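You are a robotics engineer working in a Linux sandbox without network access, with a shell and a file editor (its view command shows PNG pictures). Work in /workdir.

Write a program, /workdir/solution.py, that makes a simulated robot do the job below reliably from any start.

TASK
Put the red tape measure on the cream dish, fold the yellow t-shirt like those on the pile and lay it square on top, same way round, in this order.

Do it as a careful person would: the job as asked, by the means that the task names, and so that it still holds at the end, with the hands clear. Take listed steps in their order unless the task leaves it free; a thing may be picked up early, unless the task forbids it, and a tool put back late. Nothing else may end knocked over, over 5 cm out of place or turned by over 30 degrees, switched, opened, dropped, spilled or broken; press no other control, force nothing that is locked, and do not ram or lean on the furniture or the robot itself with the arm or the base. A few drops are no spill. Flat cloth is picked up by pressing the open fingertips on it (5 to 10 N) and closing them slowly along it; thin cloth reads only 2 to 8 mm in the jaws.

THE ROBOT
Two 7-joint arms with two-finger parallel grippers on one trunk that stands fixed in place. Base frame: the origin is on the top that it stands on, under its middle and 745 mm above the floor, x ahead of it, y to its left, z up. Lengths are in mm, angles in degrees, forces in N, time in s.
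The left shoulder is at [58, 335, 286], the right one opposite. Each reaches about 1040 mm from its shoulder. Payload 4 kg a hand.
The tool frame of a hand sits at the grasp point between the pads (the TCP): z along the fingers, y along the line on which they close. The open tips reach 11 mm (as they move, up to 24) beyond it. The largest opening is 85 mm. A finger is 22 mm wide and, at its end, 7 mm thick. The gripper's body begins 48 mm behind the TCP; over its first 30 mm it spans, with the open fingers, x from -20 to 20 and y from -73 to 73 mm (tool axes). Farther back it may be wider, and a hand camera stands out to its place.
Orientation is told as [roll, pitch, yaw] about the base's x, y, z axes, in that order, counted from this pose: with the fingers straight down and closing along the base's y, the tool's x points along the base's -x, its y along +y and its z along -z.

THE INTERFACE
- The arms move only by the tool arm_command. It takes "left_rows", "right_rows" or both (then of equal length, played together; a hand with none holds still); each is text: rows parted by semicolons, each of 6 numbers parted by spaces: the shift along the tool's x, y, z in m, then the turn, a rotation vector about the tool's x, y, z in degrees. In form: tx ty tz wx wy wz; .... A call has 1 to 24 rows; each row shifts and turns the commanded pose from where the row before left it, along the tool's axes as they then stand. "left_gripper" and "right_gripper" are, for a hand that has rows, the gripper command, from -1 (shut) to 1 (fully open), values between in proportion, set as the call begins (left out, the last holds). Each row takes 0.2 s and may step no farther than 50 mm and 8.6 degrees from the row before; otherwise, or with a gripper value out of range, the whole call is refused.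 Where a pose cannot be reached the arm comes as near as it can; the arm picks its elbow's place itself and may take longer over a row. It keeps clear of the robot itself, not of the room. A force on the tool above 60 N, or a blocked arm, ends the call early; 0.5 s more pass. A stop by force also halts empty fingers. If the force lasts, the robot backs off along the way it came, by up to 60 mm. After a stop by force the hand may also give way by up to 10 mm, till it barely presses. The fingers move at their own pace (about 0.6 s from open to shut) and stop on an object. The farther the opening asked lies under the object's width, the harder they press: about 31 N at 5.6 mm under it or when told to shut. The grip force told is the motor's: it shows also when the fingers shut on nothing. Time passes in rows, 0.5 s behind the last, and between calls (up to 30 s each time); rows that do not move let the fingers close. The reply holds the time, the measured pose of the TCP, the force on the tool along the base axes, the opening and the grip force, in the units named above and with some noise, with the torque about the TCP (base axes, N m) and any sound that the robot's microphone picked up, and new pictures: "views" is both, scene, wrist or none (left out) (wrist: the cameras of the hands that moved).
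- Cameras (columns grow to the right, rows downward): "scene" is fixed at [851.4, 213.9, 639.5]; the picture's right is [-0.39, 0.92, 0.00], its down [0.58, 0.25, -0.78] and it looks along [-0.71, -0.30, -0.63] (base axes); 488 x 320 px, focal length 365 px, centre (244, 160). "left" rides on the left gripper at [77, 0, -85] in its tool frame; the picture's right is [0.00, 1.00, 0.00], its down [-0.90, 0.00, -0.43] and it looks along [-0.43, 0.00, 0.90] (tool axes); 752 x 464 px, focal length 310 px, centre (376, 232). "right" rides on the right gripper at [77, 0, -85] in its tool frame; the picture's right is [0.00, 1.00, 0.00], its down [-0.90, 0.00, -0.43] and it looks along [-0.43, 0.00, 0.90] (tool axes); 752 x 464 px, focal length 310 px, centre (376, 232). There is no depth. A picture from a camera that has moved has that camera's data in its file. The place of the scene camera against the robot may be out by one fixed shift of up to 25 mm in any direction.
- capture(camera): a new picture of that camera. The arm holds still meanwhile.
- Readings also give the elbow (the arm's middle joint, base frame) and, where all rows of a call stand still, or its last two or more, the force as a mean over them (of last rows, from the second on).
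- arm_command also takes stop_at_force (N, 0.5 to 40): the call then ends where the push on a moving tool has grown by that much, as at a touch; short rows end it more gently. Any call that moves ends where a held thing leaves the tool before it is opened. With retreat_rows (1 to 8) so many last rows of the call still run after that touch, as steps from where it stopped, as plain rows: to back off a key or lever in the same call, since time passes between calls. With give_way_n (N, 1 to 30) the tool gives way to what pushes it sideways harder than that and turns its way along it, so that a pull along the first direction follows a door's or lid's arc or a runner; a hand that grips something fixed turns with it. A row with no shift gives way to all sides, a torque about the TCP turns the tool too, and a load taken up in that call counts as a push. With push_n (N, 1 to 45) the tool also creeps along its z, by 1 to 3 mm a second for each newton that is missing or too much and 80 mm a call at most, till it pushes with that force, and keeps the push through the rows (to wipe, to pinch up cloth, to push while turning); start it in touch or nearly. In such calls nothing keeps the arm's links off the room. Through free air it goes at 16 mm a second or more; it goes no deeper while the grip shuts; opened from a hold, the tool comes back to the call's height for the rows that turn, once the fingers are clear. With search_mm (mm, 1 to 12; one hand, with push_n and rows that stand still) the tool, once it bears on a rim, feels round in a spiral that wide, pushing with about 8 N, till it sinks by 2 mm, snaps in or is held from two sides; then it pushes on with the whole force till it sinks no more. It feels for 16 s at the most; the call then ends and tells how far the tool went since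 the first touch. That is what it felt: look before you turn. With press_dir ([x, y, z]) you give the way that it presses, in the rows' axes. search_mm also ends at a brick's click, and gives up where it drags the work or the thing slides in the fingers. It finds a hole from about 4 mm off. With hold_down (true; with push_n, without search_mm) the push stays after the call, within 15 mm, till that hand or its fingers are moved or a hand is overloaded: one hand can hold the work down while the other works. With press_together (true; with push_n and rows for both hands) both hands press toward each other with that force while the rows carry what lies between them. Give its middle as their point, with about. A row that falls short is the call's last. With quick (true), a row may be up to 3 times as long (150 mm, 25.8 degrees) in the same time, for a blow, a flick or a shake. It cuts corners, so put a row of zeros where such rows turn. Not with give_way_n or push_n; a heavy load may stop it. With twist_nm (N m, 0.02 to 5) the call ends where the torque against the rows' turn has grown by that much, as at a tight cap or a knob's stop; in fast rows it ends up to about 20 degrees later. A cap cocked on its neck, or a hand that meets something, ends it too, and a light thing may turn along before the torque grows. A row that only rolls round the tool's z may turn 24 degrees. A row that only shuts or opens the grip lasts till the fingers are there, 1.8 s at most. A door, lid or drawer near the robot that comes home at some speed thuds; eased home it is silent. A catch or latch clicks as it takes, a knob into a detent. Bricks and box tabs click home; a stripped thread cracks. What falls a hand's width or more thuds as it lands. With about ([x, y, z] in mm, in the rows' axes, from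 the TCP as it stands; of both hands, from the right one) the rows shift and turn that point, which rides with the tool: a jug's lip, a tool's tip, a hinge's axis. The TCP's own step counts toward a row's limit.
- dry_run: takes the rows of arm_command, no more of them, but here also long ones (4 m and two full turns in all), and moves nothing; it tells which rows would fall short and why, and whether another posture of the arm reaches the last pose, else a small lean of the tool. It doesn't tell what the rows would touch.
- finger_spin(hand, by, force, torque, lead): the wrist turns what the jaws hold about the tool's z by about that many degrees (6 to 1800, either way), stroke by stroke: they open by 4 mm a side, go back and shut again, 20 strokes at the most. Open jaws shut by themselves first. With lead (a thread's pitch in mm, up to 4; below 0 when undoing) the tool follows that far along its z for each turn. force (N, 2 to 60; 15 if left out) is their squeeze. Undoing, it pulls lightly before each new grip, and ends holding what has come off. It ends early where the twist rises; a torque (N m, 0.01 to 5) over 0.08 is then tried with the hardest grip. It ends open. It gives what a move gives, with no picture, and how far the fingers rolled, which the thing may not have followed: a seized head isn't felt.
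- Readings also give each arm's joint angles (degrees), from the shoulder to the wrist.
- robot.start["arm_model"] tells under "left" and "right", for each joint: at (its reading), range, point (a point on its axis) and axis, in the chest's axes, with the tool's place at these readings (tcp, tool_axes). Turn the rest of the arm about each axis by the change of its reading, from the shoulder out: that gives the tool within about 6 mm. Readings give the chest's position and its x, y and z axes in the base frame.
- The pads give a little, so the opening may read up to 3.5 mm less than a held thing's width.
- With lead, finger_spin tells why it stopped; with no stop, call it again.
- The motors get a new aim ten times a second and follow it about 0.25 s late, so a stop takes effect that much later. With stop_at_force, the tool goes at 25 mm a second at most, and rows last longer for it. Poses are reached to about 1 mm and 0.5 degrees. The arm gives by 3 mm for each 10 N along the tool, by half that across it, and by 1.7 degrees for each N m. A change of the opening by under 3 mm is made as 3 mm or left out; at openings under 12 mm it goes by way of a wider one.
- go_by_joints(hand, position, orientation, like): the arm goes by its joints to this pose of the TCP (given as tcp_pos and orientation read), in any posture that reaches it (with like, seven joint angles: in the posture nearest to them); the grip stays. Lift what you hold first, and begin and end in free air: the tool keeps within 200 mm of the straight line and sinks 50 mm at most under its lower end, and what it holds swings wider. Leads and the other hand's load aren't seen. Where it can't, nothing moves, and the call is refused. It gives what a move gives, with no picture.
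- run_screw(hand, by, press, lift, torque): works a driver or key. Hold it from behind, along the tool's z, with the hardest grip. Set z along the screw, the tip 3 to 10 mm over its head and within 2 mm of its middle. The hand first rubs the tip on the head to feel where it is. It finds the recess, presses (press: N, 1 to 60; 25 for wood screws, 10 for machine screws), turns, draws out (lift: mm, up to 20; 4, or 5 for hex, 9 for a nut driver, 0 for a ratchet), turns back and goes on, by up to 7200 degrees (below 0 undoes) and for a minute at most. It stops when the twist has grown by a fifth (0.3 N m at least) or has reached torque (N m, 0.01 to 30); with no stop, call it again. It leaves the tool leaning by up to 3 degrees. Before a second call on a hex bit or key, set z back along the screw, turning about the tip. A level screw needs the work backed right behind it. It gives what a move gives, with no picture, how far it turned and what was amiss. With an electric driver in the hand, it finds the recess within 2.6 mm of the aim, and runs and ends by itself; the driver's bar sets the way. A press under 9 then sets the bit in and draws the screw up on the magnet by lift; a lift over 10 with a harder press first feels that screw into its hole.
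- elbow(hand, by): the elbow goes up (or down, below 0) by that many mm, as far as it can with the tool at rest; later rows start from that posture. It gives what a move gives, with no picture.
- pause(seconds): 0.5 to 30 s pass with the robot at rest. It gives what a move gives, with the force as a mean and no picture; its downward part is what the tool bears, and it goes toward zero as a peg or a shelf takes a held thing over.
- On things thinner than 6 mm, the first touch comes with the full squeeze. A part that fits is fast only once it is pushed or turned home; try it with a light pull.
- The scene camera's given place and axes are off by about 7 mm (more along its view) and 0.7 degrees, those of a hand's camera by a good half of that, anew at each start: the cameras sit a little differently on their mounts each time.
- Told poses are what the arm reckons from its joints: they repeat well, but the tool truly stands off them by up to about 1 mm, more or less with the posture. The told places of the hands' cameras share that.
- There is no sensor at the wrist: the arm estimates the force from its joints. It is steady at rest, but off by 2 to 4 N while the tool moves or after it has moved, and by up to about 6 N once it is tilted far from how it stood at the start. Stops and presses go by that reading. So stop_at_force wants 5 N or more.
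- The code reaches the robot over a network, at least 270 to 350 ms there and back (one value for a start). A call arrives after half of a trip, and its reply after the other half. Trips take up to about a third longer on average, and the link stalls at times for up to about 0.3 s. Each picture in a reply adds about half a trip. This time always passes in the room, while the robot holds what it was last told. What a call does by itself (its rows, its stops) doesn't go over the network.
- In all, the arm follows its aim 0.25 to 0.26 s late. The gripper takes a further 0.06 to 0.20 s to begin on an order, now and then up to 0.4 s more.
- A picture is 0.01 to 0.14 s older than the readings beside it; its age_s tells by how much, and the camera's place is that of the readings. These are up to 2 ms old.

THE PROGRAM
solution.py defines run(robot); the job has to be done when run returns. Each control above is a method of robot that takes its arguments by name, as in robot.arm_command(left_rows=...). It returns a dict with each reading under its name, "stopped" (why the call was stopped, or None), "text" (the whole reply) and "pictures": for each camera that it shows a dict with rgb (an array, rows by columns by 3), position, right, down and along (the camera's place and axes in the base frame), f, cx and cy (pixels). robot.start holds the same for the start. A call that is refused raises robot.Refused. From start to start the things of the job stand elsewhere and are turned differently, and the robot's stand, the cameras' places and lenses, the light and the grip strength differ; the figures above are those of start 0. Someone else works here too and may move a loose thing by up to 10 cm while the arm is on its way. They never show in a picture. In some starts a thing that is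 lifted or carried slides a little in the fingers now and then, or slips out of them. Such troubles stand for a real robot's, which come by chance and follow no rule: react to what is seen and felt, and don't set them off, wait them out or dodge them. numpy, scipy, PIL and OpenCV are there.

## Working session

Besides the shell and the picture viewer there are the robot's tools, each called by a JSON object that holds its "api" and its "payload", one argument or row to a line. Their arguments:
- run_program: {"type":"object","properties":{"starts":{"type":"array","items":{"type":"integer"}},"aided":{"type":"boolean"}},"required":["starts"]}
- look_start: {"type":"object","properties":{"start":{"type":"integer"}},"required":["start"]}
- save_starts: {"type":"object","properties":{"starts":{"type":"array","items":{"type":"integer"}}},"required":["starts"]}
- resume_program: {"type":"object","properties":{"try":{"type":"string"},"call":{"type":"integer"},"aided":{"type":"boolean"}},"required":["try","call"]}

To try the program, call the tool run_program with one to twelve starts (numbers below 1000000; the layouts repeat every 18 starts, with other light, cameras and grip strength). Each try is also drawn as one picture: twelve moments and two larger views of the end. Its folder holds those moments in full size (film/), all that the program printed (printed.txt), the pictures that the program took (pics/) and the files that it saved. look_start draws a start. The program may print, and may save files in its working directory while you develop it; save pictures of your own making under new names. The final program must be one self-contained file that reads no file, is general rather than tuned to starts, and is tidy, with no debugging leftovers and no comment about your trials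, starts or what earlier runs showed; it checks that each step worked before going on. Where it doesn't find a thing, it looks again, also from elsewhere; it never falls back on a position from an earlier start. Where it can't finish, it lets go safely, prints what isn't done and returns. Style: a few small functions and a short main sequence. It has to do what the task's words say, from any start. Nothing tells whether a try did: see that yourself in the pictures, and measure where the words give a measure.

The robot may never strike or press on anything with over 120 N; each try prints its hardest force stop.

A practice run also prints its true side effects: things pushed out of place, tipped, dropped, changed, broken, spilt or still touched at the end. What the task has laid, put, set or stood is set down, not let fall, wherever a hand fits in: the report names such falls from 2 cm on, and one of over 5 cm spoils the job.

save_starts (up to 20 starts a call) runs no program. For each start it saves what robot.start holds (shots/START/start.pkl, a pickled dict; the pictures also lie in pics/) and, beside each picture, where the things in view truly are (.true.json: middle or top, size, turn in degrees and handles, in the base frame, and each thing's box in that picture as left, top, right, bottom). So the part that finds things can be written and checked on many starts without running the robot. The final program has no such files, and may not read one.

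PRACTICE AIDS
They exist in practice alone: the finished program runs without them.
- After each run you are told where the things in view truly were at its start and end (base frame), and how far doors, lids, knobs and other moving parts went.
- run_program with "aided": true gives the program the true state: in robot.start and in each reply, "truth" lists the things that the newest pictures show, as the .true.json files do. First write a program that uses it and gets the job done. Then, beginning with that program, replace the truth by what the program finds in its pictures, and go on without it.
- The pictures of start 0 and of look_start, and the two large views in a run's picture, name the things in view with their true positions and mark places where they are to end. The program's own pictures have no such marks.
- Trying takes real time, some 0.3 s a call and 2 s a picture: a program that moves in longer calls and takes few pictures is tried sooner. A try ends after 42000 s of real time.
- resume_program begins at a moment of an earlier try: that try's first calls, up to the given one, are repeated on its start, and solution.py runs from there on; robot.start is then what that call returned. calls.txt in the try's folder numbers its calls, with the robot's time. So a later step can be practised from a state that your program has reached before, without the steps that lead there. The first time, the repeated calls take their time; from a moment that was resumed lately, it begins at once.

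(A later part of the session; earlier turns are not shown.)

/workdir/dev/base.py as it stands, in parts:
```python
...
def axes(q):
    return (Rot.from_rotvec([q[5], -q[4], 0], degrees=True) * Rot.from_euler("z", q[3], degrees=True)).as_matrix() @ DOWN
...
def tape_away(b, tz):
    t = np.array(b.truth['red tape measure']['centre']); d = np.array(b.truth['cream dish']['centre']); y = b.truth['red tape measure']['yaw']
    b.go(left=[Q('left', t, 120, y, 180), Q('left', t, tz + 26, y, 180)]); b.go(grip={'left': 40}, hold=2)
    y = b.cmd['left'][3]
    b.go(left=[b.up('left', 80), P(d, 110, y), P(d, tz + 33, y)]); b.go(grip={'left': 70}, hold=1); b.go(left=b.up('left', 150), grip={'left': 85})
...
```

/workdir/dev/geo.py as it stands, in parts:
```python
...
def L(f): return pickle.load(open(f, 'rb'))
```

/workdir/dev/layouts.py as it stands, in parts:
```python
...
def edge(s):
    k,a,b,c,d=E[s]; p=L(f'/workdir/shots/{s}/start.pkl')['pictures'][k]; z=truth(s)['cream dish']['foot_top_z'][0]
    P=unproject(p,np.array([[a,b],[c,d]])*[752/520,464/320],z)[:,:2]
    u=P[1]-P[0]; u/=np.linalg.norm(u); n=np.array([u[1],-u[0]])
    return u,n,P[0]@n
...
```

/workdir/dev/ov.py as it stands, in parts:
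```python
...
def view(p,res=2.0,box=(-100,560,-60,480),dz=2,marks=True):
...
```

View /workdir/dev/v.png

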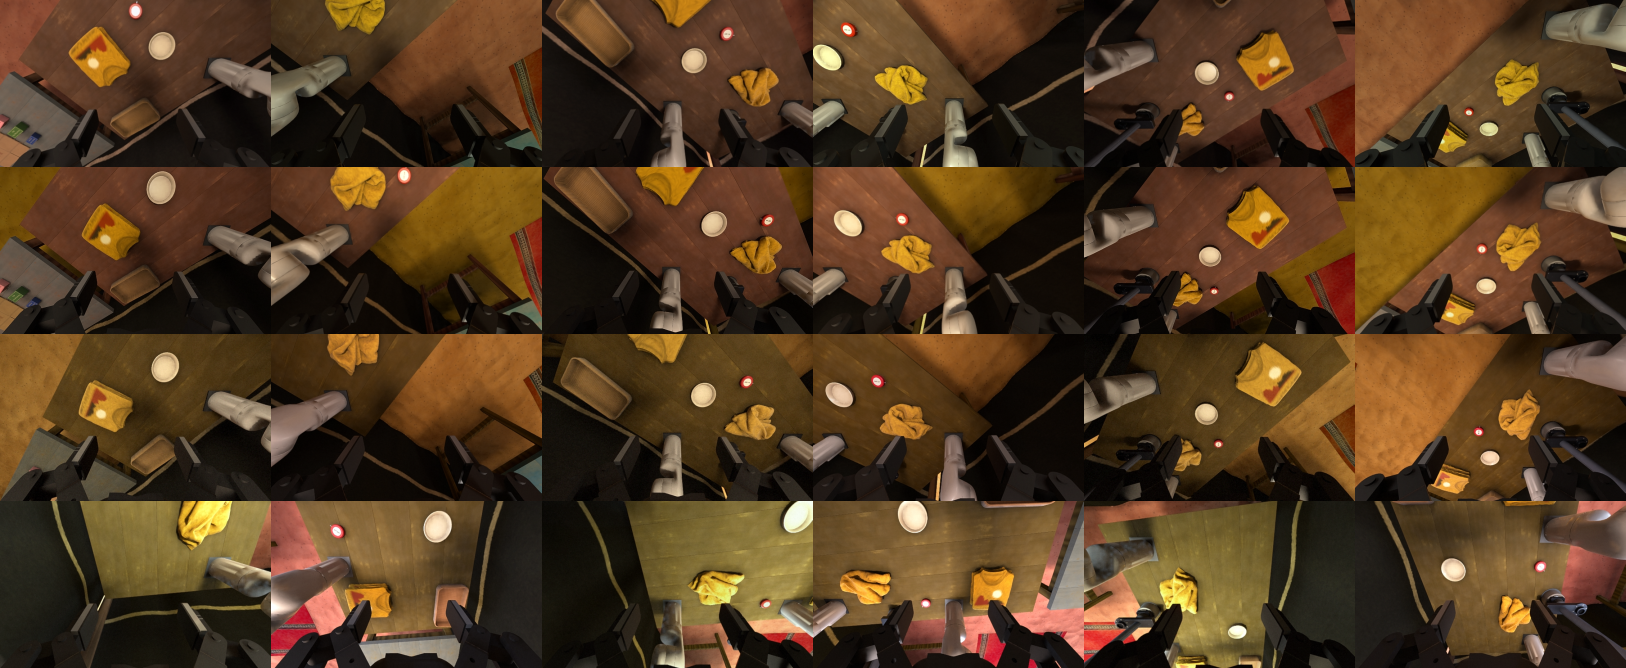

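```bash
mkdir -p /workdir/dev/parts && cd /workdir/dev/parts
cat > a_geometry.py <<'EOF'
"""Put the tape measure on the dish, then fold the t-shirt and lay it on the pile.

Lengths are in mm and angles in degrees. A garment's frame is (x, y, heading): its origin lies
midway between the collar's tips, its own y runs from there to the hem, along the heading.
"""
from itertools import product

import cv2
import numpy as np
from numpy.linalg import norm
from scipy.fft import dctn, idctn
from scipy.ndimage import map_coordinates
from scipy.spatial import cKDTree
from scipy.spatial.transform import Rotation

HANDS = ("left", "right")
SIDE = {"left": 1, "right": -1}
OTHER = {"left": "right", "right": "left"}
SHOULDER = {"left": np.array([58.0, 335.0, 286.0]), "right": np.array([58.0, -335.0, 286.0])}
UPPER_ARM, FOREARM, WRIST_TO_TIPS, TCP_TO_TIPS = 420.8, 314.4, 334.0, 24.0
FINGERS_DOWN = np.diag([-1.0, 1.0, -1.0])
FEET = [((0, 0), 45), ((60, 333), 60), ((60, -333), 60)]  # where the robot stands on the table

HALF_WIDTH, FOLDED_LENGTH, PILE_HEIGHT = 90, 216, 55
DISH_RADIUS, DISH_HEIGHT, TAPE_RADIUS, TAPE_HEIGHT = 56, 23, 26, 20
HEM_HALF, LENGTH = 157, 425
CUFF = np.array([243.0, 112.0])
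NECK = [(0, 12), (50, 0), (62, 15)]
OPEN_SIDE = NECK + [(128, 45), CUFF, (197, 183), (HEM_HALF, 173), (HEM_HALF, LENGTH)]
FOLDED_SIDE = NECK + [(HALF_WIDTH, 28), (HALF_WIDTH, LENGTH)]
PACKET_SIDE = NECK + [(HALF_WIDTH, 28), (HALF_WIDTH, FOLDED_LENGTH)]


class Setback(Exception):
    """A step did not work; the program looks again and goes on from what it finds."""


# ---------------------------------------------------------------- plane geometry

def vec(angle):
    return np.stack([np.cos(np.radians(angle)), np.sin(np.radians(angle))], -1)


def heading(v):
    return np.degrees(np.arctan2(v[..., 1], v[..., 0]))


def unit(v):
    return v / (norm(v, axis=-1, keepdims=True) + 1e-9)


def wrap(angle, period=360):
    return (angle + period / 2) % period - period / 2


def place(frame, points):
    """Points of a frame, in base coordinates."""
    points, turn = np.asarray(points, float), frame[..., 2]
    return frame[..., :2] + points[..., :1] * vec(turn - 90) + points[..., 1:] * vec(turn)


def local(frame, points):
    return (points - frame[:2]) @ np.array([vec(frame[2] - 90), vec(frame[2])]).T


def resample(polygon, step):
    ring = np.vstack([polygon, polygon[:1]])
    run_length = np.r_[0, np.cumsum(norm(np.diff(ring, axis=0), axis=1))]
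    at = np.arange(0, run_length[-1], step)
    return np.stack([np.interp(at, run_length, ring[:, i]) for i in range(2)], 1)


def garment(plus_side, minus_side):
    return np.vstack([plus_side, np.array(minus_side[:0:-1]) * [-1.0, 1.0]])


def area(polygon):
    return cv2.contourArea(polygon.astype(np.float32))


def centroid(polygon):
    moments = cv2.moments(polygon.astype(np.float32))
    return np.array([moments["m10"], moments["m01"]]) / moments["m00"]


def depth_in(polygon, point):
    return cv2.pointPolygonTest(polygon.astype(np.float32), (float(point[0]), float(point[1])), True)


def fit(outline, shape, headings):
    """The frame that lays the shape best on the outline, and the share of both that then agrees."""
    seen, model = resample(outline, 5), resample(shape, 2)
    tree, fits = cKDTree(model), []
    for start in headings:
        frame = np.array([0.0, 0.0, start])
        frame[:2] = centroid(outline) - place(frame, centroid(shape))
        for scale in np.geomspace(60, 10, 50):
            gap, nearest = tree.query(local(frame, seen))
            weight = 1 / (1 + (gap / scale) ** 2) ** 2
            weight /= weight.sum()
            middle, pairs = weight @ seen, model[nearest]
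            spread = (pairs - weight @ pairs).T @ ((seen - middle) * weight[:, None])
            frame[2] = 90 + np.degrees(np.arctan2(spread[0, 1] - spread[1, 0], np.trace(spread)))
            frame[:2] += middle - place(frame, weight @ pairs)
        back_gap = cKDTree(seen).query(place(frame, model))[0]
        fits.append((frame, min(np.mean(gap < 16), np.mean(back_gap < 16)) - gap.mean() / 1000))
    return max(fits, key=lambda found: found[1])


EOF
cat > b_vision.py <<'EOF'
# ---------------------------------------------------------------- pictures

def disc(radius):
    return cv2.getStructuringElement(cv2.MORPH_ELLIPSE, (2 * radius + 1, 2 * radius + 1))


def unshaded(image):
    """The image rebuilt from its sharp edges alone, which takes soft shadows out."""
    across, down = np.diff(image, axis=1, append=image[:, -1:]), np.diff(image, axis=0, append=image[-1:])
    sharp = cv2.dilate((np.hypot(across, down) > 0.06).astype(np.uint8), disc(1))
    source = np.diff(across * sharp, axis=1, prepend=0) + np.diff(down * sharp, axis=0, prepend=0)
    rows, columns = (2 * np.cos(np.pi * np.arange(n) / n) - 2 for n in image.shape)
    laplace = rows[:, None] + columns
    laplace[0, 0] = 1
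    return idctn(dctn(source) / laplace)


class View:
    """A picture from a hand's camera, with heights counted from the table."""

    def __init__(self, picture, table):
        self.eye = np.array(picture["position"]) - [0, 0, table.z]
        self.axes = np.array([picture["right"], picture["down"], picture["along"]])
        self.focal, self.centre = picture["f"], np.array([picture["cx"], picture["cy"]]) - 0.5
        self.rgb = picture["rgb"]
        red, green, blue = cv2.split(np.log(cv2.GaussianBlur(self.rgb.astype(np.float32), (0, 0), 1.3) + 3))
        self.redness, self.yellowness = red - green, green - blue
        self.lightness, self.cloth = unshaded(green), unshaded(2 * green - blue)
        self.ground = self.at_height(np.dstack(np.indices(red.shape)[::-1]), 0)
        self.clear = np.zeros(red.shape, bool)  # all but the picture's rim and the open fingers
        self.clear[2:275, 2:-2] = self.clear[2:420, 290:462] = True
        self.table = table

    def at_height(self, pixels, height):
        rays = (pixels - self.centre) / self.focal @ self.axes[:2] + self.axes[2]
        return self.eye[:2] + rays[..., :2] * (height - self.eye[2]) / np.minimum(rays[..., 2:], -0.01)

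    def pixels(self, points, height=0):
        ahead = (points - self.eye[:2]) @ self.axes[:, :2].T + (height - self.eye[2]) * self.axes[:, 2]
        return self.centre + self.focal * ahead[..., :2] / np.maximum(ahead[..., 2:], 1)

    def slant(self, point):
        return norm(point - self.eye[:2]) / self.eye[2]

    def blobs(self, mask, height, least_area):
        """For each patch of the mask: its outline at that height, its pixels, and whether all of it shows."""
        mask = cv2.morphologyEx(mask.astype(np.uint8), cv2.MORPH_OPEN, disc(1))
        for contour in cv2.findContours(mask, cv2.RETR_EXTERNAL, cv2.CHAIN_APPROX_NONE)[0]:
            outline = self.at_height(contour[:, 0], height)
            if area(outline) > least_area:
                inside = cv2.drawContours(np.zeros_like(mask), [contour], 0, 1, -1) > 0
                yield outline, inside, self.clear[inside].all()

    def above_table(self, image, on_table):
        """The image less its commonest value on the table, which is that of the bare wood."""
        values = np.sort(image[on_table & self.clear][::20])
        third = max(1, len(values) // 4)
        lower = values[:int(len(values) * 0.6) + 2]
        start = np.argmin(lower[third:] - lower[:-third])
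        return image - values[start + third // 2]

    def cloths(self, height=3):
        """The yellow garments on the table, as blobs."""
        on_table = self.table.margin(self.ground) > 2
        level = self.above_table(self.cloth, on_table)
        for _, inside, _ in self.blobs(on_table & (level > 0.5) & (self.yellowness > 0.55), height, 6000):
            around = cv2.dilate(inside.astype(np.uint8), disc(3)) > 0
            ring = (cv2.dilate(inside.astype(np.uint8), disc(14)) > 0) & ~around & on_table
            cut = (np.median(level[inside]) + np.median(level[ring])) / 2
            yellow = self.yellowness > 0.6 * np.median(self.yellowness[inside])
            yield from self.blobs(around & on_table & yellow & (level > min(cut, 0.7)), height, 6000)

    def rounds(self, mask, radius, height):
        """The middles of the round things of that size in the mask."""
        for outline, _, whole in self.blobs(mask, height, radius ** 2 / 2):
            hull = cv2.convexHull(outline.astype(np.float32))[:, 0].astype(float)
            away = unit(centroid(hull) - self.eye[:2])
            frame = np.array([0, 0, heading(away)])
            low, high = local(frame, hull).min(0), local(frame, hull).max(0)
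            width, length = (high - low) / (2 * radius)
            roundness = area(hull) / np.prod(high - low)
            if whole and 0.8 < width < 1.2 and 0.8 < length < 1.5 and 0.7 < roundness < 0.88:
                yield place(frame, ((low[0] + high[0]) / 2, high[1] - radius * min(width, length)))

    def tapes(self):
        on_table = self.table.margin(self.ground) > 0
        red = self.above_table(self.redness, on_table) > 0.4
        return self.rounds(on_table & (cv2.morphologyEx(red.astype(np.uint8), cv2.MORPH_CLOSE, disc(5)) > 0), TAPE_RADIUS, TAPE_HEIGHT - 3)

    def dishes(self):
        on_table = self.table.margin(self.ground) > 0
        pale = (self.above_table(self.lightness, on_table) > 0.4) & (self.yellowness < 0.55)
        return self.rounds(on_table & pale, DISH_RADIUS, DISH_HEIGHT - 1)


class Table:
    """The top's height in the base frame, and its edges as outward normals and distances."""

    def __init__(self):
        self.z, self.normals, self.distances = -4.0, vec(np.arange(0, 360, 90)), np.full(4, 1200.0)

    def margin(self, points):
        return (self.distances - points @ self.normals.T).min(-1)

    def find_edges(self, views):
        """An edge is a straight step in colour that two views put in the same place."""
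        cell = 4.0
        grid = np.dstack(np.mgrid[-500:1100:cell, -1000:1000:cell])
        steps = np.array([colour_steps(view, grid) for view in views])
        marked = (np.abs(steps) > 0.2).sum(0) >= 2
        points, steps = grid[marked], steps[:, marked]
        best = (0, self.normals, self.distances)
        for angle in np.arange(0, 90, 0.5):
            normals, distances, total = vec(angle + np.arange(0, 360, 90)), [], 0
            for normal in normals:
                agree = np.clip(4 * (steps / complex(*normal) ** 2).real - 3 * np.abs(steps), 0, 1)
                least = max(normal @ middle + radius for middle, radius in FEET) - 10
                edges = np.arange(least, least + 900, cell)
                length = cell * np.histogram(points @ normal, edges, weights=np.sort(agree, 0)[-2])[0]
                length = np.convolve(length, [0.25, 0.5, 0.25], "same")
                first = np.argmax(length > max(120, length.max() / 2))
                peak = first + np.argmax(length[first:first + 4])
                distances.append(edges[peak] + cell / 2 if length[peak] > 120 else 1200.0)
                total += length[peak]
            best = max(best, (total, normals, np.array(distances)), key=lambda found: found[0])
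        _, self.normals, self.distances = best


def colour_steps(view, grid):
    """For each cell of the table's plane: the strength (to 1) and doubled direction of a step in colour."""
    red, green, blue = cv2.split(np.log(cv2.blur(cv2.medianBlur(view.rgb, 7).astype(np.float32), (3, 3)) + 6))
    pixels = view.pixels(grid).astype(np.float32)
    seen = cv2.erode(cv2.remap(view.clear.astype(np.uint8), pixels, None, cv2.INTER_NEAREST), disc(3))
    step = 0
    for channel in (green, 2 * (red - green), green - blue):
        flat = cv2.GaussianBlur(cv2.remap(channel, pixels, None, cv2.INTER_LINEAR), (0, 0), 0.8)
        along_x, along_y = np.gradient(flat)
        step = step + (along_x + 1j * along_y) ** 2
    return seen * np.clip(np.abs(step) ** 0.5 / 0.03 - 1, 0, 1) * np.exp(1j * np.angle(step))


EOF
cat > ../build.sh <<'EOF'
cat /workdir/dev/parts/[a-z]_*.py > /workdir/dev/sol.py
EOF
cd /workdir; bash dev/build.sh; cat > dev/t3.py <<'EOF'
import sys, glob, time; sys.path.insert(0,'/workdir/dev')
from sol import *
from geo import L, truth
import layouts
I=[]
for s in (0,1,3,4,5,6,7,10,11,13,15,17):
    t0=time.time(); tb=Table(); ps=[L(f) for f in sorted(glob.glob(f'/workdir/runs/008_start{s}/p*sv*'))]; vs=[View(p,tb) for p in ps]; tb.find_edges(vs); tr=ps[-1]['truth']
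    print(s,'%.1fs'%(time.time()-t0),np.round(heading(tb.normals)),tb.distances.round(),*(['ref %.0f %.0f'%(heading(layouts.edge(s)[1]),layouts.edge(s)[2])] if s<17 else []), tr['cream dish']['foot_top_z'][0])
    print('   tape',*[np.round(c-tr['red tape measure']['centre'][:2]).astype(int) for v in vs for c in v.tapes()],' dish',*[np.round(c-tr['cream dish']['centre'][:2]).astype(int) for v in vs for c in v.dishes()])
    row=[]
    for v in vs:
        im=v.rgb[...,::-1].copy(); m=tb.margin(v.ground); im[abs(m)<2]=(0,255,0)
        for o,_,whole in v.cloths(): cv2.polylines(im,[v.pixels(o,3).astype(np.int32)],True,(255,100,0) if whole else (255,0,255),3)
        row.append(cv2.resize(im,None,fx=.27,fy=.27,interpolation=cv2.INTER_AREA))
    I.append(np.hstack(row))
cv2.imwrite('/workdir/dev/v.png',np.vstack(I))
EOF
python3 dev/t3.py | sed -E 's/ +/ /g; s/\[ /[/g'
```

```text
0 1.8s [45. 135. -135. -45.] [1200. 281. 265. 446.] ref -47 445 -5.0
 tape [-4 0] [3 3] dish [-325 146] [0 8] [-308 -548] [-7 -1] [-3 6] [1 -7] [-2 2]
1 1.7s [41. 131. -139. -49.] [548. 288. 297. 447.] ref -45 432 -6.0
 tape [-7 2] [7 17] [3 5] [1 -4] dish [-3 7] [-8 -4] [4 -10] [1 -5]
3 1.8s [41. 131. -139. -49.] [932. 288. 309. 435.] ref -45 445 -2.0
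 tape [-10 -8] [-3 -1] [-3 0] [-1 -6] dish [-3 4] [-7 -3] [-3 7] [0 -8] [2 8]
4 1.5s [51. 141. -129. -39.] [881. 283. 445. 428.] ref -41 437 -3.0
 tape [2 1] [-1 2] [1 0] dish [2 0] [-1 0] [1 -2] [7 0]
5 1.7s [50. 140. -130. -40.] [814. 1200. 1200. 400.] ref -39 403 0.0
 tape [3 2] [1 8] [-8 10] [-6 4] [-2 6] dish [1 3] [-6 7] [-5 -2] [-2 11]
6 1.6s [41. 131. -139. -49.] [1200. 268. 225. 455.] ref -50 451 -3.0
 tape [-1 5] [-1 3] [6 2] [1 7] [0 -4] dish [0 1] [-333 -767] [-2 -1] [1 -2]
7 1.5s [0. 90. 180. -90.] [364. 1200. 1200. 453.] ref -0 359 -2.0
 tape dish [-6 -3] [0 -4]
10 1.6s [0. 90. 180. -90.] [448. 773. 1200. 553.] ref -0 451 -1.0
 tape [-6 -7] [0 -9] [-2 2] [3 -5] [5 -15] dish [-13 -4] [-7 -7] [-2 -3]
11 1.7s [52. 142. -128. -39.] [910. 244. 427. 462.] ref -39 508 -7.0
 tape [0 1] [2 9] [8 10] [4 0] dish [-298 156] [-2 3] [0 -5] [0 7] [8 -1] [3 -4]
13 1.7s [49. 139. -131. -41.] [1200. 321. 288. 404.] ref -39 397 -7.0
 tape [-2 -1] [-2 4] [-6 4] [-4 -12] dish [3 2] [0 -5] [-2 1] [-1 1]
15 1.8s [40. 130. -140. -49.] [630. 378. 267. 348.] ref -48 339 -9.0
 tape [4 1] [3 3] [5 -10] [1 2] [5 -11] dish [-287 -807] [1 0]
17 1.6s [6. 96. -174. -84.] [666. 441. 49. 789.] -2.0
 tape [6 1] [10 -7] dish [-1 2] [4 -1] [-2 -1]
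```

View /workdir/dev/v.png

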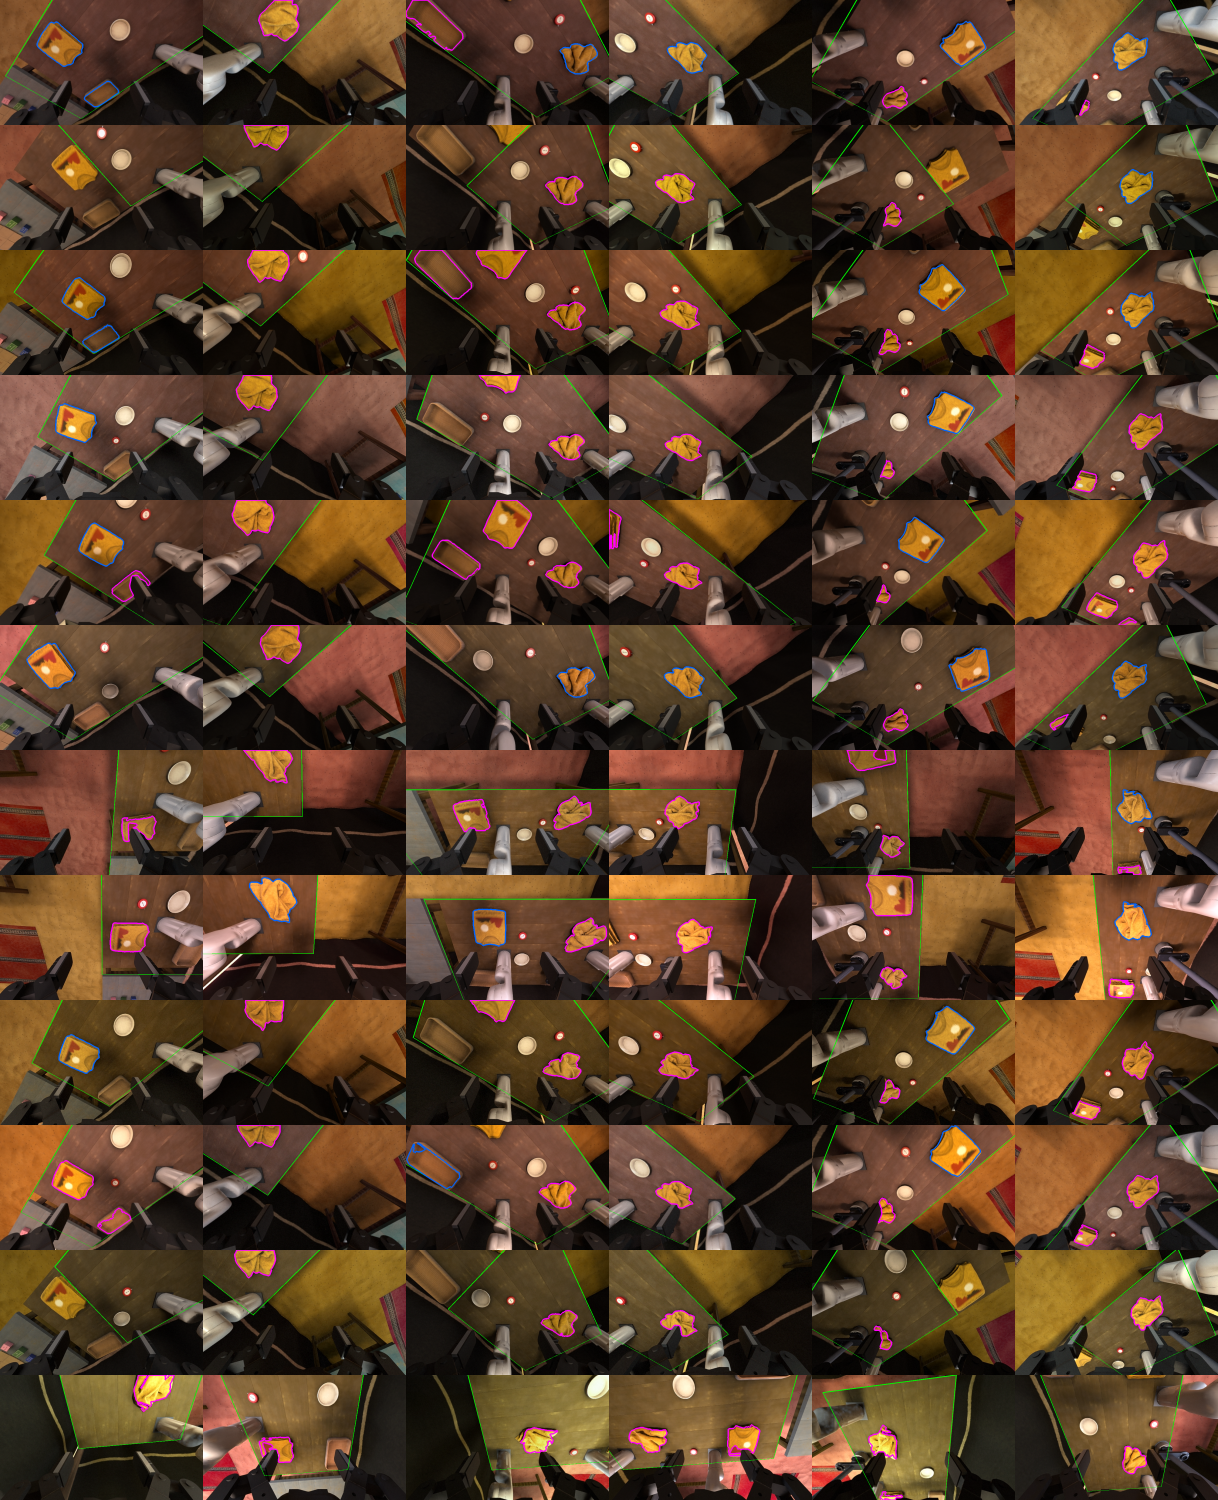

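```bash
cd /workdir && ls -la . dev dev/parts && cat dev/build.sh
```

```text
.:
total 32
drwxr-xr-x  7 agent agent 4096 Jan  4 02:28 .
drwxr-xr-x 22 root  root  4096 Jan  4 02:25 ..
drwxr-xr-x  4 agent agent 4096 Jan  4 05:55 dev
drwxr-xr-x  2 agent agent 4096 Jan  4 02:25 pics
drwxr-xr-x 47 agent agent 4096 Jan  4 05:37 runs
drwxr-xr-x 20 agent agent 4096 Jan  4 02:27 shots
-rw-r--r--  1 agent agent  902 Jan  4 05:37 solution.py
drwxr-xr-x  3 agent agent 4096 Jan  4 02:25 start0

dev:
total 15392
drwxr-xr-x 4 agent agent    4096 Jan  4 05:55 .
drwxr-xr-x 7 agent agent    4096 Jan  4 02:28 ..
drwxr-xr-x 2 agent agent    4096 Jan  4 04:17 __pycache__
-rw-r--r-- 1 agent agent  726902 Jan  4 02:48 a.png
-rw-r--r-- 1 agent agent   14902 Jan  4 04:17 base.py
-rw-r--r-- 1 agent agent      56 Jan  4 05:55 build.sh
-rw-r--r-- 1 agent agent     664 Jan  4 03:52 crop.py
-rw-r--r-- 1 agent agent    1255 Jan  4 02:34 geo.py
-rw-r--r-- 1 agent agent    2034 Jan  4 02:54 layouts.py
-rwxr-xr-x 1 agent agent     136 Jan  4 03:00 lg.sh
-rw-r--r-- 1 agent agent 2627972 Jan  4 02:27 m0.png
-rw-r--r-- 1 agent agent 2671496 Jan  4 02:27 m12.png
-rw-r--r-- 1 agent agent 1368864 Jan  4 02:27 m16.png
-rw-r--r-- 1 agent agent 2664171 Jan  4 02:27 m4.png
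-rw-r--r-- 1 agent agent 2641959 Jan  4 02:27 m8.png
-rw-r--r-- 1 agent agent    1110 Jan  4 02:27 mont.py
-rw-r--r-- 1 agent agent    1724 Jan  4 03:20 ov.py
drwxr-xr-x 2 agent agent    4096 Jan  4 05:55 parts
-rw-r--r-- 1 agent agent     247 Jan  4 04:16 sl.sh
-rw-r--r-- 1 agent agent   11848 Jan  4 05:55 sol.py
-rw-r--r-- 1 agent agent    1067 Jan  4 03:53 t1.py
-rw-r--r-- 1 agent agent    1116 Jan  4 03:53 t2.py
-rw-r--r-- 1 agent agent    1161 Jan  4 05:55 t3.py
-rw-r--r-- 1 agent agent     855 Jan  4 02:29 tile.py
-rw-r--r-- 1 agent agent 2938479 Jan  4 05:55 v.png

dev/parts:
total 20
drwxr-xr-x 2 agent agent 4096 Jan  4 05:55 .
drwxr-xr-x 4 agent agent 4096 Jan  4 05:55 ..
-rw-r--r-- 1 agent agent 4065 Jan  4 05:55 a_geometry.py
-rw-r--r-- 1 agent agent 7783 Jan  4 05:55 b_vision.py
cat /workdir/dev/parts/[a-z]_*.py > /workdir/dev/sol.py
```

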